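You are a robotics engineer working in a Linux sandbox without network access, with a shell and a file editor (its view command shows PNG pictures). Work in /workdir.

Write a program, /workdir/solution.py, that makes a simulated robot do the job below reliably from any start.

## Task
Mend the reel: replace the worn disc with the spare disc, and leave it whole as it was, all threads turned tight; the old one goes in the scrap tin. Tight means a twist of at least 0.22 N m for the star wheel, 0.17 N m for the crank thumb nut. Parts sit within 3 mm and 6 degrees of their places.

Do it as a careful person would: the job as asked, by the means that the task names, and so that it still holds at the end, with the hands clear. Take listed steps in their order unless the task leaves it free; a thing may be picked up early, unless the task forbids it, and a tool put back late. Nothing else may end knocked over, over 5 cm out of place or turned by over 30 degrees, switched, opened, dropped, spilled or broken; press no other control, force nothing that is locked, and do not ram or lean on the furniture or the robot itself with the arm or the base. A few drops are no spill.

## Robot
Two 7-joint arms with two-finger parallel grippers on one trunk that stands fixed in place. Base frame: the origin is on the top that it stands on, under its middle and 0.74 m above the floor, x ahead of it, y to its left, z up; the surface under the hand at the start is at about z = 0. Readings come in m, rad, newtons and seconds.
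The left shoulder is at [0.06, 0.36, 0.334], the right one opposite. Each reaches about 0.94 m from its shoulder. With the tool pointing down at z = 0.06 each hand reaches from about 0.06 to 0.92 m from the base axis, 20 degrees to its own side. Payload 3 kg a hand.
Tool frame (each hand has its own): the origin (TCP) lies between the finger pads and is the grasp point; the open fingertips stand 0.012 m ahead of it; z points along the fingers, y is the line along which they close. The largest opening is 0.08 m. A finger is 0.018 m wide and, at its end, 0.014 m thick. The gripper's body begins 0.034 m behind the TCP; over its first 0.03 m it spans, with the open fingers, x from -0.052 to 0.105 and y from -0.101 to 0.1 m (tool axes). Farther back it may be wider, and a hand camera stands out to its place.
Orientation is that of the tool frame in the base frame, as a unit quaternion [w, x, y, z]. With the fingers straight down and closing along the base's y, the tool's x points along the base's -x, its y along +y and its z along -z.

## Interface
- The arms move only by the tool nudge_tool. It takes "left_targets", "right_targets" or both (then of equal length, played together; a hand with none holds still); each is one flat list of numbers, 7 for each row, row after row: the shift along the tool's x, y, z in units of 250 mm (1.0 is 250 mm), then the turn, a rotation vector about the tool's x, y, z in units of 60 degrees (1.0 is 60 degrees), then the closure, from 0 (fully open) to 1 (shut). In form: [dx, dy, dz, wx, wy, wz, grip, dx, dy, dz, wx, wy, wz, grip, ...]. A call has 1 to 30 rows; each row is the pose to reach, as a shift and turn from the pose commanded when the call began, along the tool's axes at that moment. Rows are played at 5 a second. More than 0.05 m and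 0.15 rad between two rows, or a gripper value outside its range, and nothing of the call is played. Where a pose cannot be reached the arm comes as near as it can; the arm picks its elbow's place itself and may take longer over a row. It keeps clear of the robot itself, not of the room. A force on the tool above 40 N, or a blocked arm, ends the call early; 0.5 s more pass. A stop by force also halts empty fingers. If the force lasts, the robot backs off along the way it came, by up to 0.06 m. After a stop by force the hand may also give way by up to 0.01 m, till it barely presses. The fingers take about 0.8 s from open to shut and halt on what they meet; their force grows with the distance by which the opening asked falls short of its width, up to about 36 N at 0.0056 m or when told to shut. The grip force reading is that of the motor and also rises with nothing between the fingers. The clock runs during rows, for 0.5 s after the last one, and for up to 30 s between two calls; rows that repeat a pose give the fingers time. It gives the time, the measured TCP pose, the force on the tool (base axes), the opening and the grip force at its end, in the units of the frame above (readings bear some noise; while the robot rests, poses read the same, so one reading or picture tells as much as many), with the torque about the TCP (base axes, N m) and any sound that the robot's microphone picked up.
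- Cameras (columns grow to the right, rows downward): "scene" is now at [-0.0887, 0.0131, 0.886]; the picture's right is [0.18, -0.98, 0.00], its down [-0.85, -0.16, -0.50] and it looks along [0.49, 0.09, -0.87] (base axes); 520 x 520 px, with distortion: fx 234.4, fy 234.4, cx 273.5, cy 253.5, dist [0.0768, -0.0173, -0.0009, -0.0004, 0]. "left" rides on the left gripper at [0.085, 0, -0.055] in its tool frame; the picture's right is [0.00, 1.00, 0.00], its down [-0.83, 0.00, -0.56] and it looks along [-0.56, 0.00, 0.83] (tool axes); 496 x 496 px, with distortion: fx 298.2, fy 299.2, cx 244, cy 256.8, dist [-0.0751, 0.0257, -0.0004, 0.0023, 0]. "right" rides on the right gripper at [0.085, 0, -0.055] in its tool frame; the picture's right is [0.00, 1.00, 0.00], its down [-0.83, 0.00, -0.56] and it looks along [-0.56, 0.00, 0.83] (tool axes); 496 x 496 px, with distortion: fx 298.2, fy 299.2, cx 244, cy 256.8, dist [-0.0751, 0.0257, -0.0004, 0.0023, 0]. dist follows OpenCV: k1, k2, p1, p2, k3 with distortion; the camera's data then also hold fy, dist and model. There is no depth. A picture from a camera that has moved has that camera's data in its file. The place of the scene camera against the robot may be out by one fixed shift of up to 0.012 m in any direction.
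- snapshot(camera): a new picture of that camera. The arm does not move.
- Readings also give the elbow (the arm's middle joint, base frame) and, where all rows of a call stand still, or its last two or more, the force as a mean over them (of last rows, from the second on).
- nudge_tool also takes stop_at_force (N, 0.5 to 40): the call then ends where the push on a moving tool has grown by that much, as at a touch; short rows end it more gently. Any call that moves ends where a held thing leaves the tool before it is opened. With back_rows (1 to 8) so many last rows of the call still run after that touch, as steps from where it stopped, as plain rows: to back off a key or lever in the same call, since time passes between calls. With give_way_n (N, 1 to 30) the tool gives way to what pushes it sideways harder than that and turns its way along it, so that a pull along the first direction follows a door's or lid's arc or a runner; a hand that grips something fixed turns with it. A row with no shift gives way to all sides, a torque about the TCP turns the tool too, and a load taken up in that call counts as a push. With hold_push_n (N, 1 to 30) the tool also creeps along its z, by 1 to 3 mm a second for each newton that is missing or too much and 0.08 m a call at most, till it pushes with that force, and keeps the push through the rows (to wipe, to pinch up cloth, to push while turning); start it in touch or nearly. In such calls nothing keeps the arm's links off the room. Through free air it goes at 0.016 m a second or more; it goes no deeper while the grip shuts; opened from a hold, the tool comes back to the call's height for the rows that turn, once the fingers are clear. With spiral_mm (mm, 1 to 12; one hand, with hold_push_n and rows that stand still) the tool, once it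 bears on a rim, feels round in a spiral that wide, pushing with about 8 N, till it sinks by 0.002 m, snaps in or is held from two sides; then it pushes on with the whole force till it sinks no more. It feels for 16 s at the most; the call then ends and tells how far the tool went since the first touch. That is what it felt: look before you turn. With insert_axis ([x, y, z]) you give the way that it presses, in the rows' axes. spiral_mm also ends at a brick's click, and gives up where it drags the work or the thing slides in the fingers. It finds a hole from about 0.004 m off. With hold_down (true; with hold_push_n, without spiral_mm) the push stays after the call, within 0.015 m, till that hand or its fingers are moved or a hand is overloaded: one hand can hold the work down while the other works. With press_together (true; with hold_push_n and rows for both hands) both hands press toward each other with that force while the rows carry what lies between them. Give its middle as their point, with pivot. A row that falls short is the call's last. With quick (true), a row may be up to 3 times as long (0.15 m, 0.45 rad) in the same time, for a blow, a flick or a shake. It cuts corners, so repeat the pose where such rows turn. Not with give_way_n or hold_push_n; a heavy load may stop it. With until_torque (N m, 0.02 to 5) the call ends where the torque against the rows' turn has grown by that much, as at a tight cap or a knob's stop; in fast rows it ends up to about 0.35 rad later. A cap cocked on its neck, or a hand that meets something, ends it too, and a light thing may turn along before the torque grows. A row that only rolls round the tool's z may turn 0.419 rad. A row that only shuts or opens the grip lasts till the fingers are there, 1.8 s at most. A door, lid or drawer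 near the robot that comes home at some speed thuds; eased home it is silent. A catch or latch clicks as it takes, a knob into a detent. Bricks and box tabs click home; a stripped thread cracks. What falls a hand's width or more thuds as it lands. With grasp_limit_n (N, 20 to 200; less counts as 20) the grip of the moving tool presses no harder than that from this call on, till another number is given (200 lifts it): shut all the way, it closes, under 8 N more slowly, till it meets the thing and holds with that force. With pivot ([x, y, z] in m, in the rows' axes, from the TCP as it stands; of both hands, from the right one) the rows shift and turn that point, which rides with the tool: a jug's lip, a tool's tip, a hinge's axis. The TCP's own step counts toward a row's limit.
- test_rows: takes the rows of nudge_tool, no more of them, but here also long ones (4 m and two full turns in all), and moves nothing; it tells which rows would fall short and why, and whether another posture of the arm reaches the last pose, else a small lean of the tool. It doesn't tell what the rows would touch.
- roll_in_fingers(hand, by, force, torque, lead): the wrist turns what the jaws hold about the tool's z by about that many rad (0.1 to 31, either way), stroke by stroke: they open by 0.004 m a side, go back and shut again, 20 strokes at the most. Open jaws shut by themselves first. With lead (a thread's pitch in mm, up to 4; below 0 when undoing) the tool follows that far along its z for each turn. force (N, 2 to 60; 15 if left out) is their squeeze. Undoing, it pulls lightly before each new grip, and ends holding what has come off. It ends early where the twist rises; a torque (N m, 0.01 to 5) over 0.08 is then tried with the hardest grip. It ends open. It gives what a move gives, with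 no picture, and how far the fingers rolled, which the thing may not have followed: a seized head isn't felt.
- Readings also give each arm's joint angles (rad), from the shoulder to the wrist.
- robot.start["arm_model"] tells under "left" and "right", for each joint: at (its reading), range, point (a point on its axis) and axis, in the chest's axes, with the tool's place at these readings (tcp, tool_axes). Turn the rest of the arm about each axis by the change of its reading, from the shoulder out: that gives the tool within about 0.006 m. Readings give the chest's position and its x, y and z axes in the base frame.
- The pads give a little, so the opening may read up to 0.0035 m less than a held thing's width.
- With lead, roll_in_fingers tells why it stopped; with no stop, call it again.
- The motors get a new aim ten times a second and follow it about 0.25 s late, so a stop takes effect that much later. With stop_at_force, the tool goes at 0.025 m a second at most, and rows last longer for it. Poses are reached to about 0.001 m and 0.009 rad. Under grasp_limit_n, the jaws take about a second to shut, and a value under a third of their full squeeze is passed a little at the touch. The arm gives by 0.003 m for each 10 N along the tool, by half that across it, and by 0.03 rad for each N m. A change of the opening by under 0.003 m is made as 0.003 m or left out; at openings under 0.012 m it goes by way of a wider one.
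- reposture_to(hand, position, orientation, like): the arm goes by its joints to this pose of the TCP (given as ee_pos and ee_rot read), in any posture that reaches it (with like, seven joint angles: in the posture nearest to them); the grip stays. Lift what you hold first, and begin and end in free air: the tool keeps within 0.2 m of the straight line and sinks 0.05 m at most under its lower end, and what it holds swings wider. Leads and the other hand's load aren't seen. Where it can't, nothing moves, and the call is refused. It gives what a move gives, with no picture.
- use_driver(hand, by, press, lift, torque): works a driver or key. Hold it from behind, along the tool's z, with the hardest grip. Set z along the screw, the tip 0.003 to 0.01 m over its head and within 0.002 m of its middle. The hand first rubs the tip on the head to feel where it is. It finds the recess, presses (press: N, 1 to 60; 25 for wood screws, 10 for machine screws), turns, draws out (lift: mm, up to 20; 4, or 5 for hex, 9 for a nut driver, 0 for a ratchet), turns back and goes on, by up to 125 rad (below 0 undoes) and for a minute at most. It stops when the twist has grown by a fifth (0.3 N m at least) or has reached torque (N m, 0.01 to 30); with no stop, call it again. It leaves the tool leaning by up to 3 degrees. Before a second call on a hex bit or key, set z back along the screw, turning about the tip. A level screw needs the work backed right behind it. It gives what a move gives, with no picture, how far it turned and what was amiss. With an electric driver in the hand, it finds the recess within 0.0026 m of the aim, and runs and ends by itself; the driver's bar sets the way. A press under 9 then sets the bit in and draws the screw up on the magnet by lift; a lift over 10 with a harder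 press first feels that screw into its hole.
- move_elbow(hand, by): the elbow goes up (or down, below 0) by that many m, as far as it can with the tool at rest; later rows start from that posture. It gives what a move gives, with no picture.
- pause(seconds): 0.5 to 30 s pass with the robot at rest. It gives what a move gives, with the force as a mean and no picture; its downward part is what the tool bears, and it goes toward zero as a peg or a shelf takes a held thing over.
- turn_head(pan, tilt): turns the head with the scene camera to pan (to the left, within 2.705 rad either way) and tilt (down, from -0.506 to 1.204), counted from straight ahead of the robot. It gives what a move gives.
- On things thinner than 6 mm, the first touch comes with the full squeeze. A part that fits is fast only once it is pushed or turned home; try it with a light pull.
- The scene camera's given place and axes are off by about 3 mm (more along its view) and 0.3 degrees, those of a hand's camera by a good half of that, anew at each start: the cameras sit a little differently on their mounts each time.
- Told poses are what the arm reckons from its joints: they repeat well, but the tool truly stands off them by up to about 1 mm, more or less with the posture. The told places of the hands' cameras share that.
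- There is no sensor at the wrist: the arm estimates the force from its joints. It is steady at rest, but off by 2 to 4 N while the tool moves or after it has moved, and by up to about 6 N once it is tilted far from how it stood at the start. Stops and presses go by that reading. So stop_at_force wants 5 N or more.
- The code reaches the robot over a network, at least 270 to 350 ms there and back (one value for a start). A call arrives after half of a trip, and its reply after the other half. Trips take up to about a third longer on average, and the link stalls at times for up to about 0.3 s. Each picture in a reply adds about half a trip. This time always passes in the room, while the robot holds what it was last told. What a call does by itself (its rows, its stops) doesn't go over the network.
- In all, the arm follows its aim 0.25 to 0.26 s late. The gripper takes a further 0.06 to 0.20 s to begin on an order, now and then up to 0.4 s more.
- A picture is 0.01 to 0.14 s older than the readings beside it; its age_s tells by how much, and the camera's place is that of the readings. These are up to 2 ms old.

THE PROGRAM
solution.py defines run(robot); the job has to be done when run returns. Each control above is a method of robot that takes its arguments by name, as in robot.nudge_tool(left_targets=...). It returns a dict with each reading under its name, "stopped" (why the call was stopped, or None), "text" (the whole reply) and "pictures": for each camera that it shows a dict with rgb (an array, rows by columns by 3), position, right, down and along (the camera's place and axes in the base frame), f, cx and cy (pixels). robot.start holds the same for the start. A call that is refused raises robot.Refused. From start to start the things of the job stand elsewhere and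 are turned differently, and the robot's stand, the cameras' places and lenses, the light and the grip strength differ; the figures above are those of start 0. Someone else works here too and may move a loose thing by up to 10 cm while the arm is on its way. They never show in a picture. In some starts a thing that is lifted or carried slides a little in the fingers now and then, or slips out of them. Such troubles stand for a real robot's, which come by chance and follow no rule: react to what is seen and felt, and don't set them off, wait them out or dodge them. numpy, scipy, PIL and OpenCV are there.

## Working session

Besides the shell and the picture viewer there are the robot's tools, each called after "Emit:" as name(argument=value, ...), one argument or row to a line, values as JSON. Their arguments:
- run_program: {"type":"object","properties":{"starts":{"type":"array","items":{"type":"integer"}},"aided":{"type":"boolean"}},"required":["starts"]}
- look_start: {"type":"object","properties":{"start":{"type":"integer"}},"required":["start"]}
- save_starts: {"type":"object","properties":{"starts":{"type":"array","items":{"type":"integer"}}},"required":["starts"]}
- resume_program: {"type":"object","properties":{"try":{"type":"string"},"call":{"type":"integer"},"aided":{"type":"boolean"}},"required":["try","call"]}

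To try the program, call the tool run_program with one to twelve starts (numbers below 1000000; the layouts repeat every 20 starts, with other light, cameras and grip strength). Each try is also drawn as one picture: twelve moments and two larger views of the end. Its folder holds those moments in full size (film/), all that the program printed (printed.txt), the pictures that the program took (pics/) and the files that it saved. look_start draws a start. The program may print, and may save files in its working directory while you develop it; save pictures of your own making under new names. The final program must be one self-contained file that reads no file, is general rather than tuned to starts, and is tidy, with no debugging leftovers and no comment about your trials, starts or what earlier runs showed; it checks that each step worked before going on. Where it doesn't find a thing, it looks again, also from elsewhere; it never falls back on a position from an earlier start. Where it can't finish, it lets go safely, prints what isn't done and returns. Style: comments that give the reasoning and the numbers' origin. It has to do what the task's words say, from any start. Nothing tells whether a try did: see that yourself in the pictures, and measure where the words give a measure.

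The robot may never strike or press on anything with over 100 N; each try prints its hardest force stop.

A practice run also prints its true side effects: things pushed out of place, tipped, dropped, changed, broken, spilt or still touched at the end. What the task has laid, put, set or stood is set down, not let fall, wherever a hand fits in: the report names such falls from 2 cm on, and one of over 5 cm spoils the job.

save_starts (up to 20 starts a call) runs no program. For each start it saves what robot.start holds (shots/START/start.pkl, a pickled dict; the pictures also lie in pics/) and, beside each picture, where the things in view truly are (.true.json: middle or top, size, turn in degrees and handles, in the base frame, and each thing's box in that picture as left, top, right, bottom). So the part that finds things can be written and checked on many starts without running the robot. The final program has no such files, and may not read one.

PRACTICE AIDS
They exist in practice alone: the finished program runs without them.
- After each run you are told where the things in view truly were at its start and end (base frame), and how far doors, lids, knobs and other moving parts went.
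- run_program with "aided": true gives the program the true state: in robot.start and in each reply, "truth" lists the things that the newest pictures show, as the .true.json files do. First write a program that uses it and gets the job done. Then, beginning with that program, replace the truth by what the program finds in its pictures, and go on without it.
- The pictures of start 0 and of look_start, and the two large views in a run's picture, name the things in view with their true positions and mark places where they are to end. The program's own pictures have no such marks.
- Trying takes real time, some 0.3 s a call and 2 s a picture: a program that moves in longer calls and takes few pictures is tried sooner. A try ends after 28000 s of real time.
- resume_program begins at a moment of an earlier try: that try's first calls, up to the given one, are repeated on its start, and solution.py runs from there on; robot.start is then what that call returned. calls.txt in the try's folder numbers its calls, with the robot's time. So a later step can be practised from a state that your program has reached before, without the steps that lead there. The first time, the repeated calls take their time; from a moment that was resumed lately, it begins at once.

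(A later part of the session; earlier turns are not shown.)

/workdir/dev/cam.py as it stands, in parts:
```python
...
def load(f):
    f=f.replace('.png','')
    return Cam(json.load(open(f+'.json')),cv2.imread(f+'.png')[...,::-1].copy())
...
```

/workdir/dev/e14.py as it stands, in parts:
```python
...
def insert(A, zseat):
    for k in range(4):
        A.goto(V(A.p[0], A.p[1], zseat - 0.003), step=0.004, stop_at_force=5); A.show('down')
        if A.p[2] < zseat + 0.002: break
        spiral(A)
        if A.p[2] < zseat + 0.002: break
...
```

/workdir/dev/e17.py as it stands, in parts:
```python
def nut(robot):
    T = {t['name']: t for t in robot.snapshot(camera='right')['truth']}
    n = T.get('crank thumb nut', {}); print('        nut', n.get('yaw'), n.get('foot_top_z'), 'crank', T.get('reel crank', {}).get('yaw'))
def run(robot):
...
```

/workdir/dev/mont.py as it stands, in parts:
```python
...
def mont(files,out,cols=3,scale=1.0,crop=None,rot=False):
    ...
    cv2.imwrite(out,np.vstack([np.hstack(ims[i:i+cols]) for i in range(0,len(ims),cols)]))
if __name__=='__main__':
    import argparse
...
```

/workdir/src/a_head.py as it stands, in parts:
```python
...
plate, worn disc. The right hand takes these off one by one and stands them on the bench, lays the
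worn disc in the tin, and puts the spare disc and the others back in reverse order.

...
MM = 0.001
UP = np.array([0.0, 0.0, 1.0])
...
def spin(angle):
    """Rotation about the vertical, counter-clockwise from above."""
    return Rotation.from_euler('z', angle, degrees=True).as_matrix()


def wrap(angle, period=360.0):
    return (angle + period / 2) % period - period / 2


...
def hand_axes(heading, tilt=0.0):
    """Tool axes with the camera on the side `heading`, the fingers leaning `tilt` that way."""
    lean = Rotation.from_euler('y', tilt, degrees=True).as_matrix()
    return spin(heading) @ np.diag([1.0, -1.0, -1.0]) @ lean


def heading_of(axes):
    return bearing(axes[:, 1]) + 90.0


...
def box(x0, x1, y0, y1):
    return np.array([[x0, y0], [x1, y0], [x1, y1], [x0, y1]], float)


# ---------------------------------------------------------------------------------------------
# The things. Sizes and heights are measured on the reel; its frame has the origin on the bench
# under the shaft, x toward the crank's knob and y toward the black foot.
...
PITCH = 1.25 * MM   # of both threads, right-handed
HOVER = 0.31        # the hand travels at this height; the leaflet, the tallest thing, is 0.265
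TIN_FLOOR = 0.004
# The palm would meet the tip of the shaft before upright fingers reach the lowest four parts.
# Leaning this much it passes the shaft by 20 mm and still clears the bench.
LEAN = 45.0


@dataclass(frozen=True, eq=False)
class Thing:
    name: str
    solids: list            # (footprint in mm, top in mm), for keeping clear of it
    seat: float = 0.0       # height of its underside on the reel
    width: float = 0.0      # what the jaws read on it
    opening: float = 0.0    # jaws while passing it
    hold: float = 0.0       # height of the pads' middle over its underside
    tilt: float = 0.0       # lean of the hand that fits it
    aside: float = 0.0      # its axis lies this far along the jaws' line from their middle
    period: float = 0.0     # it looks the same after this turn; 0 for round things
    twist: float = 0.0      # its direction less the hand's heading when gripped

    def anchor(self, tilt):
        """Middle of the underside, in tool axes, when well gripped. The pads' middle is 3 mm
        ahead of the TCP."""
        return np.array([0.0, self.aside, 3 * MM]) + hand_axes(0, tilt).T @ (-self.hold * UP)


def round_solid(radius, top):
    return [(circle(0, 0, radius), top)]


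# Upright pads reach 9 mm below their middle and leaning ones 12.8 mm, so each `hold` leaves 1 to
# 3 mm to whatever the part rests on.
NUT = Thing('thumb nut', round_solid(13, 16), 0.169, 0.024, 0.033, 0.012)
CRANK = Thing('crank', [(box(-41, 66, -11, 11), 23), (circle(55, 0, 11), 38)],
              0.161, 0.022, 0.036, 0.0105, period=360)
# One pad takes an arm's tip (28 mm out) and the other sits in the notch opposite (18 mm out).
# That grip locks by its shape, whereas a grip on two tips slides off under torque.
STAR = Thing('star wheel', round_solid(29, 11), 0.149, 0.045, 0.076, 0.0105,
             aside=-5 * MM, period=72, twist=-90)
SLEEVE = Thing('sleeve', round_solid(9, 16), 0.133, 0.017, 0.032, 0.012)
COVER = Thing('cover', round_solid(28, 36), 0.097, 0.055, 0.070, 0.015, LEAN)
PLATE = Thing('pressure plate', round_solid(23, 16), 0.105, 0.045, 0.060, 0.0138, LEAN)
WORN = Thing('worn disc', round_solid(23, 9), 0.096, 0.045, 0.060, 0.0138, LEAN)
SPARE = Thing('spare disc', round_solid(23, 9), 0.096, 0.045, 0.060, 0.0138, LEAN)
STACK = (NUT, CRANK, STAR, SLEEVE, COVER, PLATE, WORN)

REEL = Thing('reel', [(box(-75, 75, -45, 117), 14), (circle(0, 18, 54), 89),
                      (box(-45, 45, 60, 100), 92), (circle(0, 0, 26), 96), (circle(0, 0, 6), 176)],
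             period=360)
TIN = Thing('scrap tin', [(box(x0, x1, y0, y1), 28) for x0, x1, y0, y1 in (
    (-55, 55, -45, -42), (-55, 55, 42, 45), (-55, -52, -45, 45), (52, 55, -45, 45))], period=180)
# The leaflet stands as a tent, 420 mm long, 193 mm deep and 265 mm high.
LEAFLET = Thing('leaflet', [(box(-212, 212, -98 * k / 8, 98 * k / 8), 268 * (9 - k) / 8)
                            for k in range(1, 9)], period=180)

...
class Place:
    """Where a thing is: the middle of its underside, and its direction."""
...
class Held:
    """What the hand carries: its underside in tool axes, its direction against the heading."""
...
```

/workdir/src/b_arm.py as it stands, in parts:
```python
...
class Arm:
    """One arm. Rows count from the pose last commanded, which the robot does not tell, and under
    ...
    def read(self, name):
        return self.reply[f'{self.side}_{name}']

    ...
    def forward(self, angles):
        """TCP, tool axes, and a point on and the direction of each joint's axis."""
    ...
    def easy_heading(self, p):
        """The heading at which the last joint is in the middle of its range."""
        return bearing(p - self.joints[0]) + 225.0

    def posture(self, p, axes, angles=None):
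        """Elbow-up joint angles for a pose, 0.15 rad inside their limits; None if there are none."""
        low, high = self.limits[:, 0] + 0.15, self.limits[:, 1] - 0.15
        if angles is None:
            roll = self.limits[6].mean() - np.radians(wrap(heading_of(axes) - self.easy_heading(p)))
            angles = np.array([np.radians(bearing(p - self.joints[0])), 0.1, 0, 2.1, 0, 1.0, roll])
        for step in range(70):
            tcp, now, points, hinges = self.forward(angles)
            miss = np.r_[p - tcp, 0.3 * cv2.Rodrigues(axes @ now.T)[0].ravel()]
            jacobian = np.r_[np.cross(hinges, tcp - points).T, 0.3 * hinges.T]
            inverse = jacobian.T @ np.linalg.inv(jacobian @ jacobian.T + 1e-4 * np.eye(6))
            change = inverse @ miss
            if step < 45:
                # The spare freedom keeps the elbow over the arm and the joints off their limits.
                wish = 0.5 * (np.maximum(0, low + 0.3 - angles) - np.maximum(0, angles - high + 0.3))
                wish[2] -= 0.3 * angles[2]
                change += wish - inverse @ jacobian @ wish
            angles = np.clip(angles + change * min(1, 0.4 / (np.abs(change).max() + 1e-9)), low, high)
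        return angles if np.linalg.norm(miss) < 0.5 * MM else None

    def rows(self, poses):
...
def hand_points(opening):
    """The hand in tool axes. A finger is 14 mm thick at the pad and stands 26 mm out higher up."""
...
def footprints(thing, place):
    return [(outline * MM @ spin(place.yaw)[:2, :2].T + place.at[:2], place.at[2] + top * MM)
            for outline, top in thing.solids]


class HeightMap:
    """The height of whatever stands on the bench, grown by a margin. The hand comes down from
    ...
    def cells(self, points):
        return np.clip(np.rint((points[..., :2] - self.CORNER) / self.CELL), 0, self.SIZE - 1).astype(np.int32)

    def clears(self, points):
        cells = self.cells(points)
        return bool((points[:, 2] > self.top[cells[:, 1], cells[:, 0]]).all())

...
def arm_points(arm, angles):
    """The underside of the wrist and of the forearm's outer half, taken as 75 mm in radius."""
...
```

View /workdir/pics/m.png

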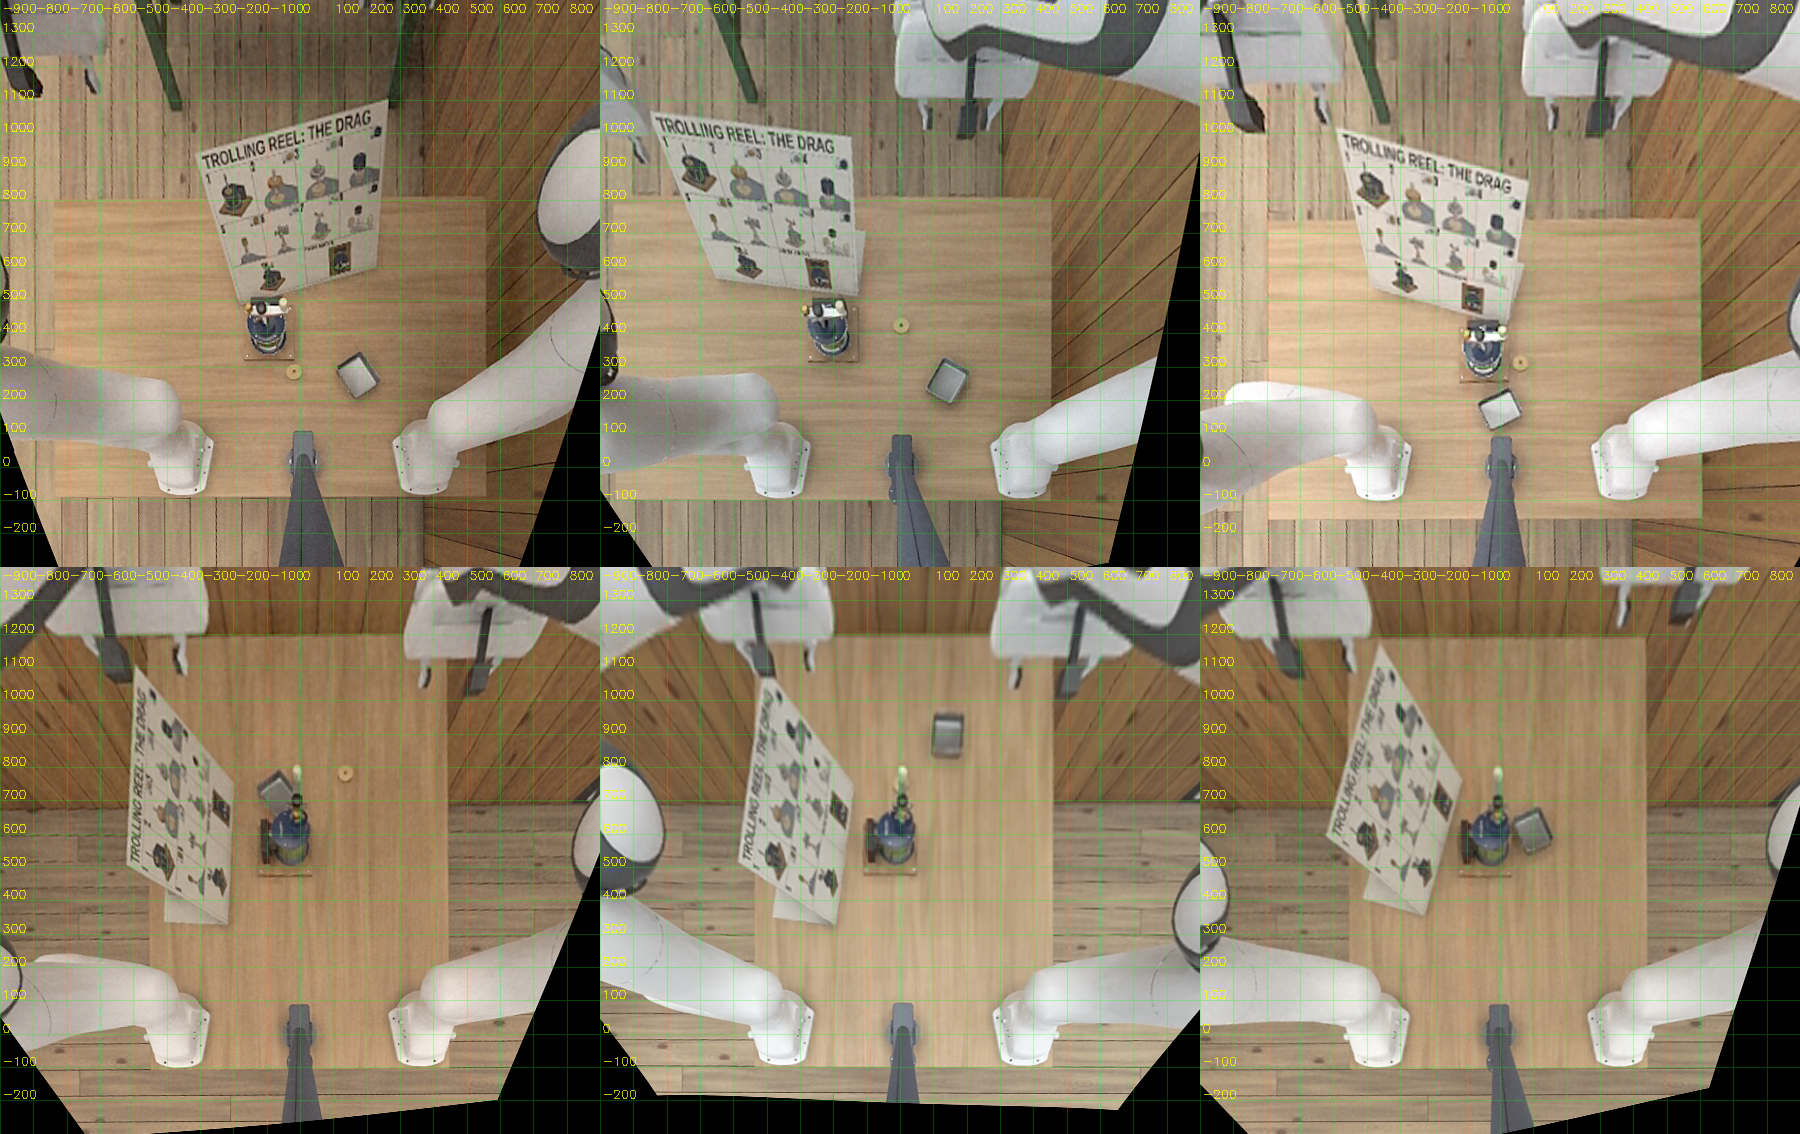

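```bash
cd /workdir; python3 - <<'E'
import re
a=open('src/a_head.py').read()
a=a.replace("HOVER = 0.31        # the hand travels at this height; the leaflet, the tallest thing, is 0.265",
"HOVER = 0.34        # travel height: the leaflet's 0.265, the load, and 0.05 that a swing may sink")
open('src/a_head.py','w').write(a)
b=open('src/b_arm.py').read()
i=b.index("# ---------------------------------------------------------------------------------------------\n# Keeping clear")
open('src/b_arm.py','w').write(b[:i])
room=b[i:]
room+='''

@dataclass
class Approach:
    """A hand pose, and the joint angles at the travel height above it."""
    p: np.ndarray
    axes: np.ndarray
    angles: np.ndarray


class Bench:
    """What stands where, and where that leaves room for the hand."""

    def __init__(self, arm):
        self.arm, self.places = arm, {}

    def on_reel(self, part):
        return part in self.places and self.places[part].at[2] == part.seat

    def heights(self, *but, margin=6 * MM):
        return HeightMap({t: place for t, place in self.places.items() if t not in but}, margin)

    def approach(self, heights, at, heading, tilt, anchor, opening):
        """The pose that brings the tool's point `anchor` to `at`, if the hand can come down to it."""
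        axes = hand_axes(heading, tilt)
        p = at - axes @ anchor
        if not heights.clears(p + hand_points(opening) @ axes.T):
            return None
        low = self.arm.posture(p, axes)
        if low is None or not heights.clears(arm_points(self.arm, low)):
            return None
        high = self.arm.posture(np.r_[p[:2], max(p[2], HOVER)], axes, low)
        return None if high is None else Approach(p, axes, high)

    def headings(self, at, tilt, first=0.0, step=15.0):
        """Easiest first. A leaning hand is best turned some way toward pointing outward."""
        easy = self.arm.easy_heading(at) + (80 if tilt else 0)
        return sorted(first + np.arange(0, 360, step), key=lambda heading: abs(wrap(heading - easy)))

    def crank_twist(self):
        """The camera goes on the knob's side, where it sees the crank's direction best, unless
        the wrist then lacks the 40 degrees either way that the nut needs."""
        reel = self.places[REEL]
        return 0.0 if abs(wrap(reel.yaw - self.arm.easy_heading(reel.at))) < 115 else 180.0

    def twist(self, part):
        return self.crank_twist() if part is CRANK else part.twist

    def at_reel(self, part, anchor, headings):
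        """Ways to hold a part at its seat. The grips are laid out to fit the reel and its stack."""
        heights = HeightMap({LEAFLET: self.places[LEAFLET]} if LEAFLET in self.places else {}, 0.02)
        at = self.places[REEL].at + part.seat * UP
        return filter(None, (self.approach(heights, at, heading, part.tilt, anchor, part.opening)
                             for heading in headings))

    def grips(self, part, tilt):
        """Ways to take a part from the bench."""
        place, heights = self.places[part], self.heights(part)
        headings = self.headings(place.at, tilt, place.yaw - self.twist(part), part.period or 15)
        return filter(None, (self.approach(heights, place.at, heading, tilt, part.anchor(tilt), part.opening)
                             for heading in headings))

    def spots(self, heights, radius):
        """Free spots, the best first: near the reel, but away from the tin and the spare disc,
        round which the leaning hand needs some 0.15 m."""
        # The top is known to reach wherever the robot or a thing stands, and all between.
        known = np.vstack([outline for outline, _ in HeightMap.ROBOT[1:]] + [self.under_hand[None]]
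                          + [outline for thing, place in self.places.items()
                             for outline, _ in footprints(thing, place)])
        hull = cv2.convexHull(known.astype(np.float32))
        grid = np.mgrid[0.1:0.9:0.02, -0.34:0.4:0.02].reshape(2, -1).T
        grid = grid[[cv2.pointPolygonTest(hull, tuple(spot), True) > radius for spot in grid.tolist()]]
        grid = grid[heights.room(grid) > radius + 0.03]
        grid = grid[np.linalg.norm(grid - self.arm.joints[0, :2], axis=1) > 0.36]
        cost = np.linalg.norm(grid - self.places[REEL].at[:2], axis=1) + 0.5 * grid[:, 1]
        for thing in (TIN, SPARE):
            if thing in self.places and not self.on_reel(thing):
                cost += 4 * np.maximum(0, 0.17 - np.linalg.norm(grid - self.places[thing].at[:2], axis=1))
        return [np.r_[spot, 0.0] for spot in grid[np.argsort(cost)]]

    def parkings(self, held, retake):
        """Ways to stand the held part on the bench so that a hand leaning `retake` can get it again."""
        part, heights = held.part, self.heights(margin=0.016)
        for spot in self.spots(heights, 0.05 if part is CRANK else part.width / 2 + 4 * MM):
            for heading in self.headings(spot, held.tilt, step=30)[:7]:
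                way = self.approach(heights, spot, heading, held.tilt, held.anchor, part.opening)
                if way and (retake == held.tilt or any(
                        self.approach(heights, spot, other, retake, part.anchor(retake), part.opening)
                        for other in self.headings(spot, retake, step=30)[:7])):
                    yield way
                    break

    def into_tin(self, held):
        """Ways to lay the held disc in the tin. The rim may keep a leaning hand a little above the
        floor; the jaws then open by only 4 mm a side, or they would wedge the tin."""
        tin, heights = self.places[TIN], self.heights(margin=4 * MM)
        for gap in (0, 4 * MM, 8 * MM, 12 * MM):
            for heading in self.headings(tin.at, held.tilt, tin.yaw):
                for ahead in (0, 10 * MM):
                    at = tin.at + spin(heading) @ [ahead, 0, TIN_FLOOR + gap]
                    way = self.approach(heights, at, heading, held.tilt, held.anchor, TIN_OPENING)
                    if way:
                        yield way

    def overlook(self, at, height):
        """Ways to have the camera look straight down on a point from that height."""
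        heights = self.heights(margin=0.02)
        return filter(None, (self.approach(heights, np.r_[at[:2], height], heading, CAMERA_TILT, CAMERA, 0.08)
                             for heading in self.headings(at, CAMERA_TILT, step=30)))
'''
room=room.replace("def __init__(self, arm):\n        self.arm, self.places = arm, {}\n","def __init__(self, arm):\n        self.arm, self.places = arm, {}\n        self.under_hand = arm.p[:2].copy()\n")
open('src/c_room.py','w').write(room)
a=open('src/a_head.py').read()
a=a.replace("TIN_FLOOR = 0.004\n","TIN_FLOOR = 0.004\nTIN_OPENING = 0.054\nCAMERA = np.array([0.085, 0.0, -0.055])   # in tool axes\nCAMERA_TILT = 34.0  # the lean at which it looks straight down\n")
open('src/a_head.py','w').write(a)
b=open('src/b_arm.py').read()
b=b.replace("""        return angles if np.linalg.norm(miss) < 0.5 * MM else None
""","""        # Nothing is known of the room beside the robot, so the arm stays within its stand's width.
        inside = points[:, 1].min() > self.joints[0, 1] - 0.09
        return angles if inside and np.linalg.norm(miss) < 0.5 * MM else None
""")
open('src/b_arm.py','w').write(b)
E
cat > dev/plan_test.py <<'E'
import sys,json,pickle,time
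src=''.join(open('/workdir/src/'+f).read() for f in ('a_head.py','b_arm.py','c_room.py'))
exec(src)
class R: pass
LEAF={11:([0.62,0.1,0],-90)}
def layout(s):
    T={}
    for c in ['scene','left','right']:
        for t in json.load(open(f'/workdir/shots/{s}/pics/000_{c}.true.json'))['things']: T[t['name']]=t
    r=R(); r.start=pickle.load(open(f'/workdir/shots/{s}/start.pkl','rb'))
    arm=Arm(r,'right'); b=Bench(arm)
    P=lambda n: Place(np.r_[T[n].get('centre',T[n].get('top'))[:2],0.0],T[n]['yaw'])
    b.places[REEL]=P('crank thumb nut'); b.places[TIN]=P('troll scrap'); b.places[SPARE]=P('spare disc')
    b.places[LEAFLET]=P('leaflet') if 'leaflet' in T else Place(np.array(LEAF[s][0]),LEAF[s][1])
    for p in STACK: b.places[p]=Place(b.places[REEL].at+p.seat*UP,b.places[REEL].yaw)
    return b
def desc(w,arm):
    if w is None: return 'NONE'
    low=arm.posture(w.p,w.axes); m=min(np.min(low-arm.limits[:,0]),np.min(arm.limits[:,1]-low),np.min(w.angles-arm.limits[:,0]),np.min(arm.limits[:,1]-w.angles))
    return 'p %s h %.0f margin %.2f'%(w.p.round(3),heading_of(w.axes),m)
if __name__=='__main__':
  ims=[]
  for s in map(int,sys.argv[1:]):
    b=layout(s); arm=b.arm; print('==',s); t0=time.time(); ways=[]
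    for p in STACK:
        reel=b.places[REEL]
        hs=b.headings(reel.at,p.tilt) if p is not CRANK else [reel.yaw-b.crank_twist()]
        w=next(b.at_reel(p,p.anchor(p.tilt),hs),None)
        if p in (CRANK,WORN): print(' reel',p.name,desc(w,arm))
        del b.places[p]; held=Held(p,p.anchor(p.tilt),b.twist(p),p.tilt)
        if p is WORN:
            w=next(b.into_tin(held),None); print(' tin',desc(w,arm)); 
            if w is None:
                w=next(b.into_tin(Held(p,p.anchor(0),0,0)),None); print('   tin upright',desc(w,arm))
                print('   via',desc(next(b.parkings(held,0),None),arm))
        else:
            w=next(b.parkings(held,p.tilt),None); print(' park',p.name,desc(w,arm))
            if w: b.places[p]=Place(w.p+w.axes@held.anchor,heading_of(w.axes)+held.twist); b.places[p].at[2]=0
        ways.append(w)
    w=next(b.grips(SPARE,LEAN),None); print(' spare',desc(w,arm))
    if w is None:
        w=next(b.grips(SPARE,0),None); print('   spare upright',desc(w,arm)); print('   via',desc(next(b.parkings(Held(SPARE,SPARE.anchor(0),0,0),LEAN),None),arm))
    ways.append(w)
    print(' look',desc(next(b.overlook(b.places[REEL].at,0.48),None),arm),'| t %.1f'%(time.time()-t0))
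    h=b.heights(margin=0).top; im=cv2.applyColorMap(np.clip(h*1500+40,0,255).astype(np.uint8),cv2.COLORMAP_VIRIDIS); im[h<0]=255
    for w in ways[-2:]:
        if w:
            c=b.heights().cells(w.p+hand_points(0.06)@w.axes.T); im[c[:,1],c[:,0]]=(0,0,255)
    im=im[170:670,130:680].transpose(1,0,2)[::-1,::-1].copy(); cv2.putText(im,str(s),(5,25),0,1,(0,0,0),2); ims.append(im)
  sys.path.insert(0,'/workdir/dev'); from mont import mont; mont(ims,'/workdir/pics/m.png',5,0.7)
E
time python3 dev/plan_test.py $(seq 0 19) > /tmp/plan.txt; grep -v park /tmp/plan.txt; grep NONE /tmp/plan.txt | wc -l
```

```text
== 0
 reel crank p [0.352 0.1   0.175] h -90 margin 0.80
 reel worn disc p [0.35  0.1   0.112] h 0 margin 0.73
 tin p [ 0.419 -0.177  0.028] h 164 margin 0.84
 spare NONE
   spare upright NONE
   via NONE
 look p [0.312 0.1   0.387] h 0 margin 0.79 | t 4.0
== 1
 reel crank p [0.55  0.002 0.175] h 0 margin 1.05
 reel worn disc p [0.548 0.003 0.112] h -15 margin 0.90
 tin p [0.698 0.061 0.028] h 127 margin 0.32
 spare p [ 0.775 -0.141  0.016] h -36 margin 0.73
 look p [0.516 0.022 0.387] h -30 margin 1.09 | t 0.8
== 2
 reel crank p [0.55  0.002 0.175] h 0 margin 1.05
 reel worn disc p [0.548 0.003 0.112] h -15 margin 0.90
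 tin p [ 0.753 -0.05   0.028] h 82 margin 0.52
 spare p [ 0.553 -0.12   0.016] h 75 margin 0.66
 look p [0.516 0.022 0.387] h -30 margin 1.09 | t 1.0
== 3
 reel crank p [0.352 0.1   0.175] h -90 margin 0.80
 reel worn disc p [0.35  0.1   0.112] h 0 margin 0.73
 tin p [ 0.405 -0.121  0.032] h -51 margin 0.59
 spare p [ 0.206 -0.067  0.016] h -73 margin 0.60
 look p [0.312 0.1   0.387] h 0 margin 0.79 | t 1.1
== 4
 reel crank p [0.55  0.002 0.175] h 0 margin 1.05
 reel worn disc p [0.548 0.003 0.112] h -15 margin 0.90
 tin p [0.712 0.053 0.028] h 101 margin 0.59
 spare p [ 0.697 -0.134  0.016] h -30 margin 0.90
 look p [0.516 0.022 0.387] h -30 margin 1.09 | t 1.0
== 5
 reel crank p [0.352 0.1   0.175] h -90 margin 0.80
 reel worn disc p [0.35  0.1   0.112] h 0 margin 0.73
 tin NONE
   tin upright p [ 0.424 -0.036  0.025] h -52 margin 0.64
   via NONE
 spare p [ 0.282 -0.094  0.016] h -71 margin 0.60
 look p [0.312 0.1   0.387] h 0 margin 0.79 | t 1.8
== 6
 reel crank p [0.55  0.002 0.175] h 0 margin 1.05
 reel worn disc p [0.548 0.003 0.112] h -15 margin 0.90
 tin p [ 0.718 -0.013  0.028] h 78 margin 0.47
 spare p [ 0.606 -0.115  0.016] h 70 margin 0.59
 look p [0.516 0.022 0.387] h -30 margin 1.09 | t 2.3
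== 7
 reel crank p [0.352 0.1   0.175] h -90 margin 0.80
 reel worn disc p [0.35  0.1   0.112] h 0 margin 0.73
 tin p [ 0.257 -0.163  0.028] h 123 margin 0.19
 spare p [0.27  0.027 0.016] h -22 margin 0.63
 look p [0.312 0.1   0.387] h 0 margin 0.79 | t 1.6
== 8
 reel crank p [0.302 0.15  0.175] h -90 margin 0.88
 reel worn disc p [0.3   0.149 0.112] h 15 margin 0.74
 tin p [ 0.312 -0.026  0.032] h 192 margin 0.90
 spare p [ 0.305 -0.161  0.016] h 110 margin 0.21
 look p [0.268 0.13  0.387] h 30 margin 0.67 | t 1.9
== 9
 reel crank p [0.302 0.15  0.175] h -90 margin 0.88
 reel worn disc p [0.3   0.149 0.112] h 15 margin 0.74
 tin p [ 0.38  -0.115  0.028] h 195 margin 0.91
 spare NONE
   spare upright p [0.332 0.005 0.017] h -86 margin 0.54
   via NONE
 look p [0.268 0.13  0.387] h 30 margin 0.67 | t 2.6
== 10
 reel crank p [0.352 0.1   0.175] h -90 margin 0.80
 reel worn disc p [0.35  0.1   0.112] h 0 margin 0.73
 tin NONE
   tin upright p [ 0.387 -0.055  0.021] h 242 margin 0.51
   via NONE
 spare p [ 0.257 -0.076  0.016] h -72 margin 0.62
 look p [0.312 0.1   0.387] h 0 margin 0.79 | t 2.0
== 11
 reel crank p [0.352 0.1   0.175] h -90 margin 0.80
 reel worn disc p [0.35  0.1   0.112] h 0 margin 0.73
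 tin p [ 0.364 -0.129  0.032] h -61 margin 0.57
 spare NONE
   spare upright NONE
   via NONE
 look p [0.312 0.1   0.387] h 0 margin 0.79 | t 3.5
== 12
 reel crank p [0.352 0.2   0.175] h -90 margin 1.14
 reel worn disc p [0.35  0.2   0.112] h 0 margin 1.06
 tin p [ 0.248 -0.133  0.032] h 256 margin 0.53
 spare p [0.412 0.001 0.016] h -14 margin 0.63
 look p [0.312 0.2   0.387] h 0 margin 1.12 | t 2.3
== 13
 reel crank p [0.352 0.1   0.175] h -90 margin 0.80
 reel worn disc p [0.35  0.1   0.112] h 0 margin 0.73
 tin p [ 0.441 -0.056  0.028] h 8 margin 0.42
 spare NONE
   spare upright NONE
   via NONE
 look p [0.312 0.1   0.387] h 0 margin 0.79 | t 4.8
== 14
 reel crank p [0.55  0.002 0.175] h 0 margin 1.05
 reel worn disc p [0.548 0.003 0.112] h -15 margin 0.90
 tin p [ 0.878 -0.133  0.032] h 71 margin 0.30
 spare p [0.744 0.007 0.016] h 76 margin 0.39
 look p [0.516 0.022 0.387] h -30 margin 1.09 | t 1.0
== 15
 reel crank p [0.55  0.002 0.175] h 0 margin 1.05
 reel worn disc p [0.548 0.003 0.112] h -15 margin 0.90
 tin p [ 0.602 -0.106  0.028] h 114 margin 0.97
 spare NONE
   spare upright NONE
   via p [0.28  0.06  0.017] h -60 margin 0.60
 look p [0.516 0.022 0.387] h -30 margin 1.09 | t 1.2
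== 16
 reel crank p [0.302 0.15  0.175] h -90 margin 0.88
 reel worn disc p [0.3   0.149 0.112] h 15 margin 0.74
 tin p [ 0.411 -0.124  0.028] h 156 margin 0.83
 spare p [0.278 0.001 0.016] h 140 margin 0.56
 look p [0.268 0.13  0.387] h 30 margin 0.67 | t 2.1
== 17
 reel crank p [0.55  0.002 0.175] h 0 margin 1.05
 reel worn disc p [0.548 0.003 0.112] h -15 margin 0.90
 tin p [0.712 0.084 0.028] h 98 margin 0.52
 spare p [ 0.717 -0.125  0.016] h -31 margin 0.85
 look p [0.516 0.022 0.387] h -30 margin 1.09 | t 1.1
== 18
 reel crank p [0.302 0.05  0.175] h -90 margin 0.56
 reel worn disc p [0.3   0.051 0.112] h -15 margin 0.62
 tin NONE
   tin upright NONE
   via NONE
 spare NONE
   spare upright NONE
   via NONE
 look p [0.282 0.084 0.387] h -60 margin 1.18 | t 2.3
== 19
 reel crank p [0.352 0.1   0.175] h -90 margin 0.80
 reel worn disc p [0.35  0.1   0.112] h 0 margin 0.73
 tin p [ 0.313 -0.128  0.028] h -86 margin 0.60
 spare NONE
   spare upright p [ 0.425 -0.081  0.017] h 268 margin 0.55
   via NONE
 look p [0.312 0.1   0.387] h 0 margin 0.79 | t 3.9
39
real	0m43.399s
user	0m43.350s
sys	0m0.126s
```

View /workdir/pics/m.png

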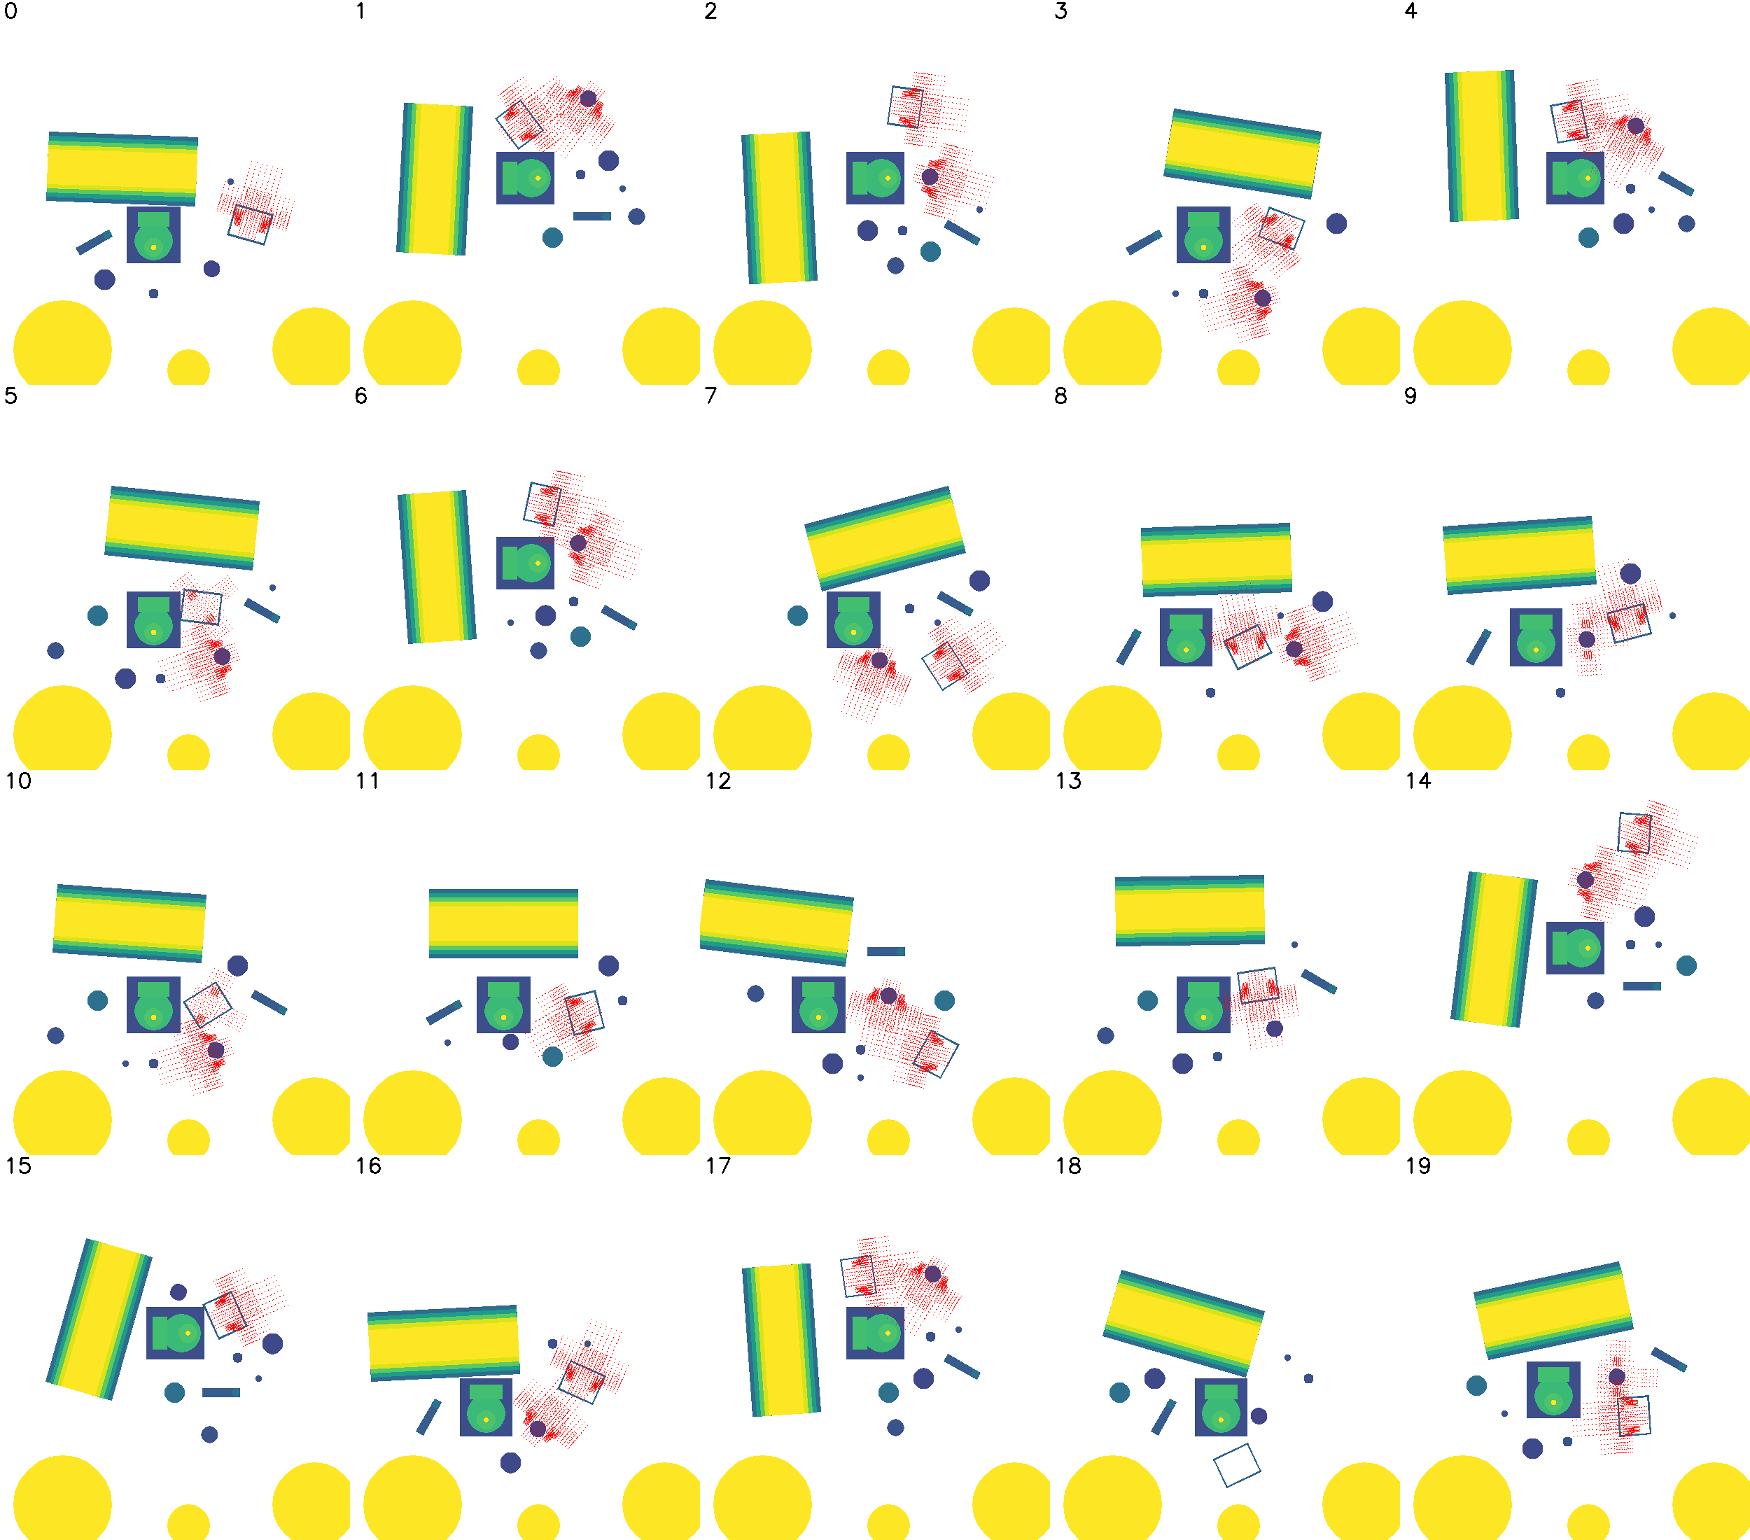

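```bash
cd /workdir; cat > /tmp/d.py <<'E'
import sys; sys.argv=['x']
exec(open('/workdir/dev/plan_test.py').read().split("if __name__")[0])
def why(b,heights,at,heading,tilt,anchor,opening):
    axes=hand_axes(heading,tilt); p=at-axes@anchor
    if not heights.clears(p+hand_points(opening)@axes.T): return 'h'
    low=b.arm.posture(p,axes)
    if low is None: return 'i'
    if not heights.clears(arm_points(b.arm,low)): return 'a'
    return 'I' if b.arm.posture(np.r_[p[:2],HOVER],axes,low) is None else '+'
for s in range(20):
    b=layout(s)
    for p in STACK: del b.places[p]
    H=b.heights(SPARE); T=b.heights(margin=0.004); tin=b.places[TIN]
    print('%2d'%s,*[''.join(why(b,H,b.places[SPARE].at,h,t,SPARE.anchor(t),0.06) for h in range(-180,180,15)) for t in (45,0)],
      *[''.join(why(b,T,tin.at+UP*0.016,h,t,SPARE.anchor(t),0.054) for h in range(-180,180,15)) for t in (45,0)])
E
python3 /tmp/d.py
```

```text
 0 +hhhhhhhhIIIIIIiihhIIaaa IIIIIIIIIIIIIIIIIIIIIIII +hhhhhhhhIIIIhhhhhhhh+++ ++hhhhhhh+++++hhhhhhh+++
 1 iiiiiii++++++++ii+++iiii +++++++++++++++Iii++++++ hhhhhhhhhhhhhhhhhhhh+iih hhhhhhhhh+++hhhhhhhhh+hh
 2 hhhhhhhhhhhhhhiii++++++h hhh+++++++hhhhh+hhhhh+hh hhhhiiiihhhhhhh+i+++hhhh hhh++++++hhhhhh+iiI++hhh
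 3 ++++++++IhhhhIIiiiiiIIII IIIIIIIIIIIIIIIIIIIIIIII hhhhhhhh++IIIhhhhhhhhhhh ++hhhhhh+++hh+hhhhhh++++
 4 iiiii+++++++iiiii+++++ii +++++++++++++++IiI++++++ hhhhhiihhhhhhhhhhh+++ihh hhhh++++++hhhhhhiii+++hh
 5 hhha+hh+IIIIIIIiiiiIhh+h IIIIIIIIIIIIIIIIIII+IIII hhhhhhhhhhhhhhhhhhhhhhhh hhhhhhhhh+hhhhhhhhhhhhhh
 6 hhhhhhhhhhhhhhhii+++++hh hhhhh++++++hhhhhhIhhhh+h hhhiiiihhhhhhhhhI+++hhhh hhh++++++hhhhhh+iiI++hhh
 7 hhhhhhhhhhhIIIIihhhhhhhh haaaahhhhhhhhhhhhhhhhhhh hhhhhhIIIIIhhhhhhhiI+++h hhhhhiiiiiiihhhhhiiiiiii
 8 hhhhhhhhhhhhIIiiiiI+++++ iiiiiiiiiiiiiiiiII++iiii ++hhhhhhhhhhIIIiihhhhhhh IIIIIhhhhhhIIIIIIhhhhhhI
 9 hhhhhhhhhhhhhhhhhhhhhhhh hhh++++++hhhhhhhhhhhhhhh ++++hhhhhhhIIIiihhhhhhh+ +++++hhhhh++++++Ihhhhh++
10 hhhhhhhhIIIIIIIiiiihhhhh IIIIIIIIIIIIIIIIIII+IIII hhhhhhhhhhhhhIiiihhhhhhh hh++++hhhhhhhh++hhhhhhhh
11 hhhhhhhhhhhh+hhhhhhhhhhh hhhhhhhhhhhhhhhhhhhhhhhh hhhhh++++hhhhhhhhi+++hhh hhhhIIIIIIIhhhhhIII++IIh
12 ++hhh+hhh+++++iiiii+++++ +++++++++++++++++III++++ hh++++Ihhhhhhhhhhhihhhhh hiiiiiiihhhhhiiiiiiihhhh
13 hhhhhhhhhIIIIIiiiiIhhhhh IIIIIIIIIIIIIIIIIII+IIII hhhhhhhhhhhhh+ihhhhhhhhh ++++hhhhhh++++++hhhhhh++
14 iiiiihhhhhhhhhahI+++iiii IIIIIIIIIIIIIIIIiiiIIIII hhhhiiiiihhhhhhhiiiiihhh hhhiiiiiihhhhhhiiiiiihhh
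15 hhhhhhhhhhhhhhhhhhhhhhhh hhhhhhhhhhhhaahhhhhhhhhh hhhhhhhhhhhhhhhhhh+++++h hhhhh++++++hhhhhhhhhhh+h
16 hhhhhhhhhhhhIIIiiiiII++h hhIIIIIIIhhhhhIhhhhhIhhh +hhhhhhhh+IIIhhhhhhhh+++ ++hhhhhh++++++hhhhhh++++
17 iiiiii+++++++iiIi+++++ii +++++++++++++++IiI++++++ hhhhihhhhhhhhhhhhh++ihhh hhhhIIIIIIhhhhhhiiiIIIhh
18 hhhhhhhhhhhhhhhhhiiIhhhh hhhhhhhhhhhhhhhhhhhhhhhh hhhhhhhhhhhhhhhhhhhhhhhh hhIIIhhhhhhIhhhhIhhhhhhh
19 hhhhhhhhhhhhhhhhhhhhhhhh ++++++++++++++++IIII++++ hhhh++++IhhhhhhhiiI++hhh hhhhIIIIIIhhhhhhII++IIhh
```

```bash
cd /workdir; python3 - <<'E'
r=open('src/c_room.py').read()
r=r.replace('''    """A hand pose, and the joint angles at the travel height above it."""
    p: np.ndarray
    axes: np.ndarray
    angles: np.ndarray
''','''    """A hand pose, the point above it from where the hand comes down, and the joint angles there."""
    p: np.ndarray
    axes: np.ndarray
    above: np.ndarray
    angles: np.ndarray
''')
r=r.replace('''        high = self.arm.posture(np.r_[p[:2], max(p[2], HOVER)], axes, low)
        return None if high is None else Approach(p, axes, high)
''','''        # Near its own foot the arm cannot lift the hand far without throwing the elbow back.
        for z in (HOVER, 0.28, 0.22, 0.16):
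            above = np.r_[p[:2], max(p[2], z)]
            high = self.arm.posture(above, axes, low)
            if high is not None:
                return Approach(p, axes, above, high)
        return None

    def clear_swing(self, start, end):
        """Whether the hand, with 15 mm more for a load, passes over everything between two postures."""
        heights, hand = self.heights(margin=0.02), hand_points(0.08)
        poses = (self.arm.forward(angles)[:2] for angles in np.linspace(start, end, 25))
        return all(heights.clears(p + hand @ axes.T - 0.015 * UP) for p, axes in poses)
''')
i=r.index("        # The top is known to reach"); j=r.index("        grid = grid[heights.room")
r=r[:i]+'''        # The robot stands square on the top, so that reaches as far to the sides as its two feet,
        # and as far ahead as anything stands on it.
        ahead = max(outline[:, 0].max() for thing, place in self.places.items()
                    for outline, _ in footprints(thing, place))
        grid = np.mgrid[0.1:min(ahead, 0.8) - radius:0.02, -0.34:0.35:0.02].reshape(2, -1).T
'''+r[j:]
r=r.replace("        self.under_hand = arm.p[:2].copy()\n","")
open('src/c_room.py','w').write(r)
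a=open('src/a_head.py').read()
a=a.replace("""[(box(-212, 212, -98 * k / 8, 98 * k / 8), 268 * (9 - k) / 8)
                            for k in range(1, 9)]""","""[(box(-212, 212, -98 * k / 20, 98 * k / 20), 268 * (21 - k) / 20)
                            for k in range(1, 21)]""")
open('src/a_head.py','w').write(a)
t=open('dev/plan_test.py').read()
t=t.replace("""        w=next(b.grips(SPARE,0),None); print('   spare upright',desc(w,arm)); print('   via',desc(next(b.parkings(Held(SPARE,SPARE.anchor(0),0,0),LEAN),None),arm))""",
"""        for tilt in (0,30,15,-12):
            w=next(b.grips(SPARE,tilt),None); print('   spare',tilt,desc(w,arm))
            if w: break
        del b.places[SPARE]
        print('   via',desc(next(b.parkings(Held(SPARE,SPARE.anchor(tilt),0,tilt),LEAN),None),arm))""")
t=t.replace("return 'p %s h %.0f margin %.2f'%(w.p.round(3),heading_of(w.axes),m)","return 'p %s h %.0f hover %.2f margin %.2f'%(w.p.round(3),heading_of(w.axes),w.above[2],m)")
open('dev/plan_test.py','w').write(t)
E
time python3 dev/plan_test.py $(seq 0 19) > /tmp/plan.txt; grep -v "park\|reel\|look" /tmp/plan.txt; grep NONE /tmp/plan.txt | sort | uniq -c; grep park /tmp/plan.txt | awk '{print $(NF-2)}' | sort | uniq -c; grep park /tmp/plan.txt | awk '{print $NF}' | sort -n | head -20 | tr '\n' ' '
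```

```text
== 0
 tin p [ 0.415 -0.175  0.028] h -16 hover 0.22 margin 0.20
 spare p [ 0.289 -0.066  0.016] h -4 hover 0.16 margin 0.20
== 1
 tin p [0.704 0.053 0.028] h 127 hover 0.28 margin 0.26
 spare p [ 0.775 -0.141  0.016] h -36 hover 0.34 margin 0.73
== 2
 tin p [ 0.753 -0.05   0.028] h 82 hover 0.34 margin 0.52
 spare p [ 0.553 -0.12   0.016] h 75 hover 0.34 margin 0.66
== 3
 tin p [ 0.404 -0.122  0.028] h -21 hover 0.28 margin 0.31
 spare p [ 0.206 -0.067  0.016] h -58 hover 0.28 margin 0.53
== 4
 tin p [0.712 0.053 0.028] h 101 hover 0.34 margin 0.59
 spare p [ 0.697 -0.134  0.016] h -30 hover 0.34 margin 0.90
== 5
 tin NONE
   tin upright p [ 0.424 -0.036  0.025] h -52 hover 0.34 margin 0.64
   via NONE
 spare p [ 0.281 -0.095  0.016] h -26 hover 0.16 margin 0.22
== 6
 tin p [ 0.718 -0.013  0.028] h 78 hover 0.34 margin 0.47
 spare p [ 0.606 -0.115  0.016] h 70 hover 0.34 margin 0.59
== 7
 tin p [ 0.255 -0.159  0.028] h -57 hover 0.16 margin 0.21
 spare p [0.27  0.026 0.016] h 8 hover 0.22 margin 0.35
== 8
 tin p [ 0.308 -0.027  0.028] h 27 hover 0.22 margin 0.25
 spare p [ 0.305 -0.161  0.016] h 110 hover 0.34 margin 0.21
== 9
 tin p [ 0.376 -0.117  0.028] h 15 hover 0.22 margin 0.22
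 spare NONE
   spare 0 p [0.332 0.005 0.017] h -86 hover 0.34 margin 0.54
   via NONE
== 10
 tin p [ 0.385 -0.056  0.032] h 17 hover 0.28 margin 0.29
 spare p [ 0.256 -0.078  0.016] h -12 hover 0.16 margin 0.17
== 11
 tin p [ 0.364 -0.129  0.032] h -46 hover 0.28 margin 0.40
 spare p [0.28  0.08  0.016] h 1 hover 0.34 margin 0.61
== 12
 tin p [ 0.247 -0.133  0.032] h -89 hover 0.28 margin 0.49
 spare p [0.412 0.001 0.016] h -14 hover 0.34 margin 0.63
== 13
 tin p [ 0.441 -0.056  0.028] h 8 hover 0.34 margin 0.42
 spare p [ 0.318 -0.102  0.016] h -19 hover 0.16 margin 0.21
== 14
 tin p [ 0.878 -0.133  0.032] h 71 hover 0.34 margin 0.30
 spare p [0.744 0.007 0.016] h 76 hover 0.34 margin 0.39
== 15
 tin p [ 0.601 -0.106  0.032] h 84 hover 0.34 margin 0.73
 spare NONE
   spare 0 NONE
   spare 30 p [0.668 0.028 0.016] h 147 hover 0.34 margin 0.53
   via p [0.398 0.04  0.016] h 0 hover 0.34 margin 0.67
== 16
 tin p [ 0.407 -0.122  0.028] h -24 hover 0.28 margin 0.33
 spare p [0.274 0.002 0.016] h 5 hover 0.22 margin 0.30
== 17
 tin p [0.712 0.084 0.028] h 98 hover 0.34 margin 0.52
 spare p [ 0.717 -0.125  0.016] h -31 hover 0.34 margin 0.85
== 18
 tin NONE
   tin upright p [0.172 0.004 0.021] h 235 hover 0.16 margin 0.25
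   via p [ 0.622 -0.319  0.016] h 210 hover 0.34 margin 0.75
 spare p [ 0.313 -0.06   0.016] h 102 hover 0.22 margin 0.20
== 19
 tin p [ 0.313 -0.128  0.028] h -86 hover 0.34 margin 0.60
 spare NONE
   spare 0 p [ 0.425 -0.081  0.017] h 268 hover 0.34 margin 0.55
   via p [0.4   0.28  0.017] h 210 hover 0.34 margin 0.74
      1    spare 0 NONE
      2    via NONE
      1  park pressure plate NONE
      3  spare NONE
      2  tin NONE
      6 0.16
      6 0.22
      2 0.28
    105 0.34
      1 pressure
NONE 0.16 0.17 0.17 0.17 0.18 0.18 0.20 0.22 0.22 0.24 0.25 0.25 0.25 0.25 0.26 0.27 0.27 0.27 0.28 
real	0m33.549s
user	0m33.233s
sys	0m0.229s
```

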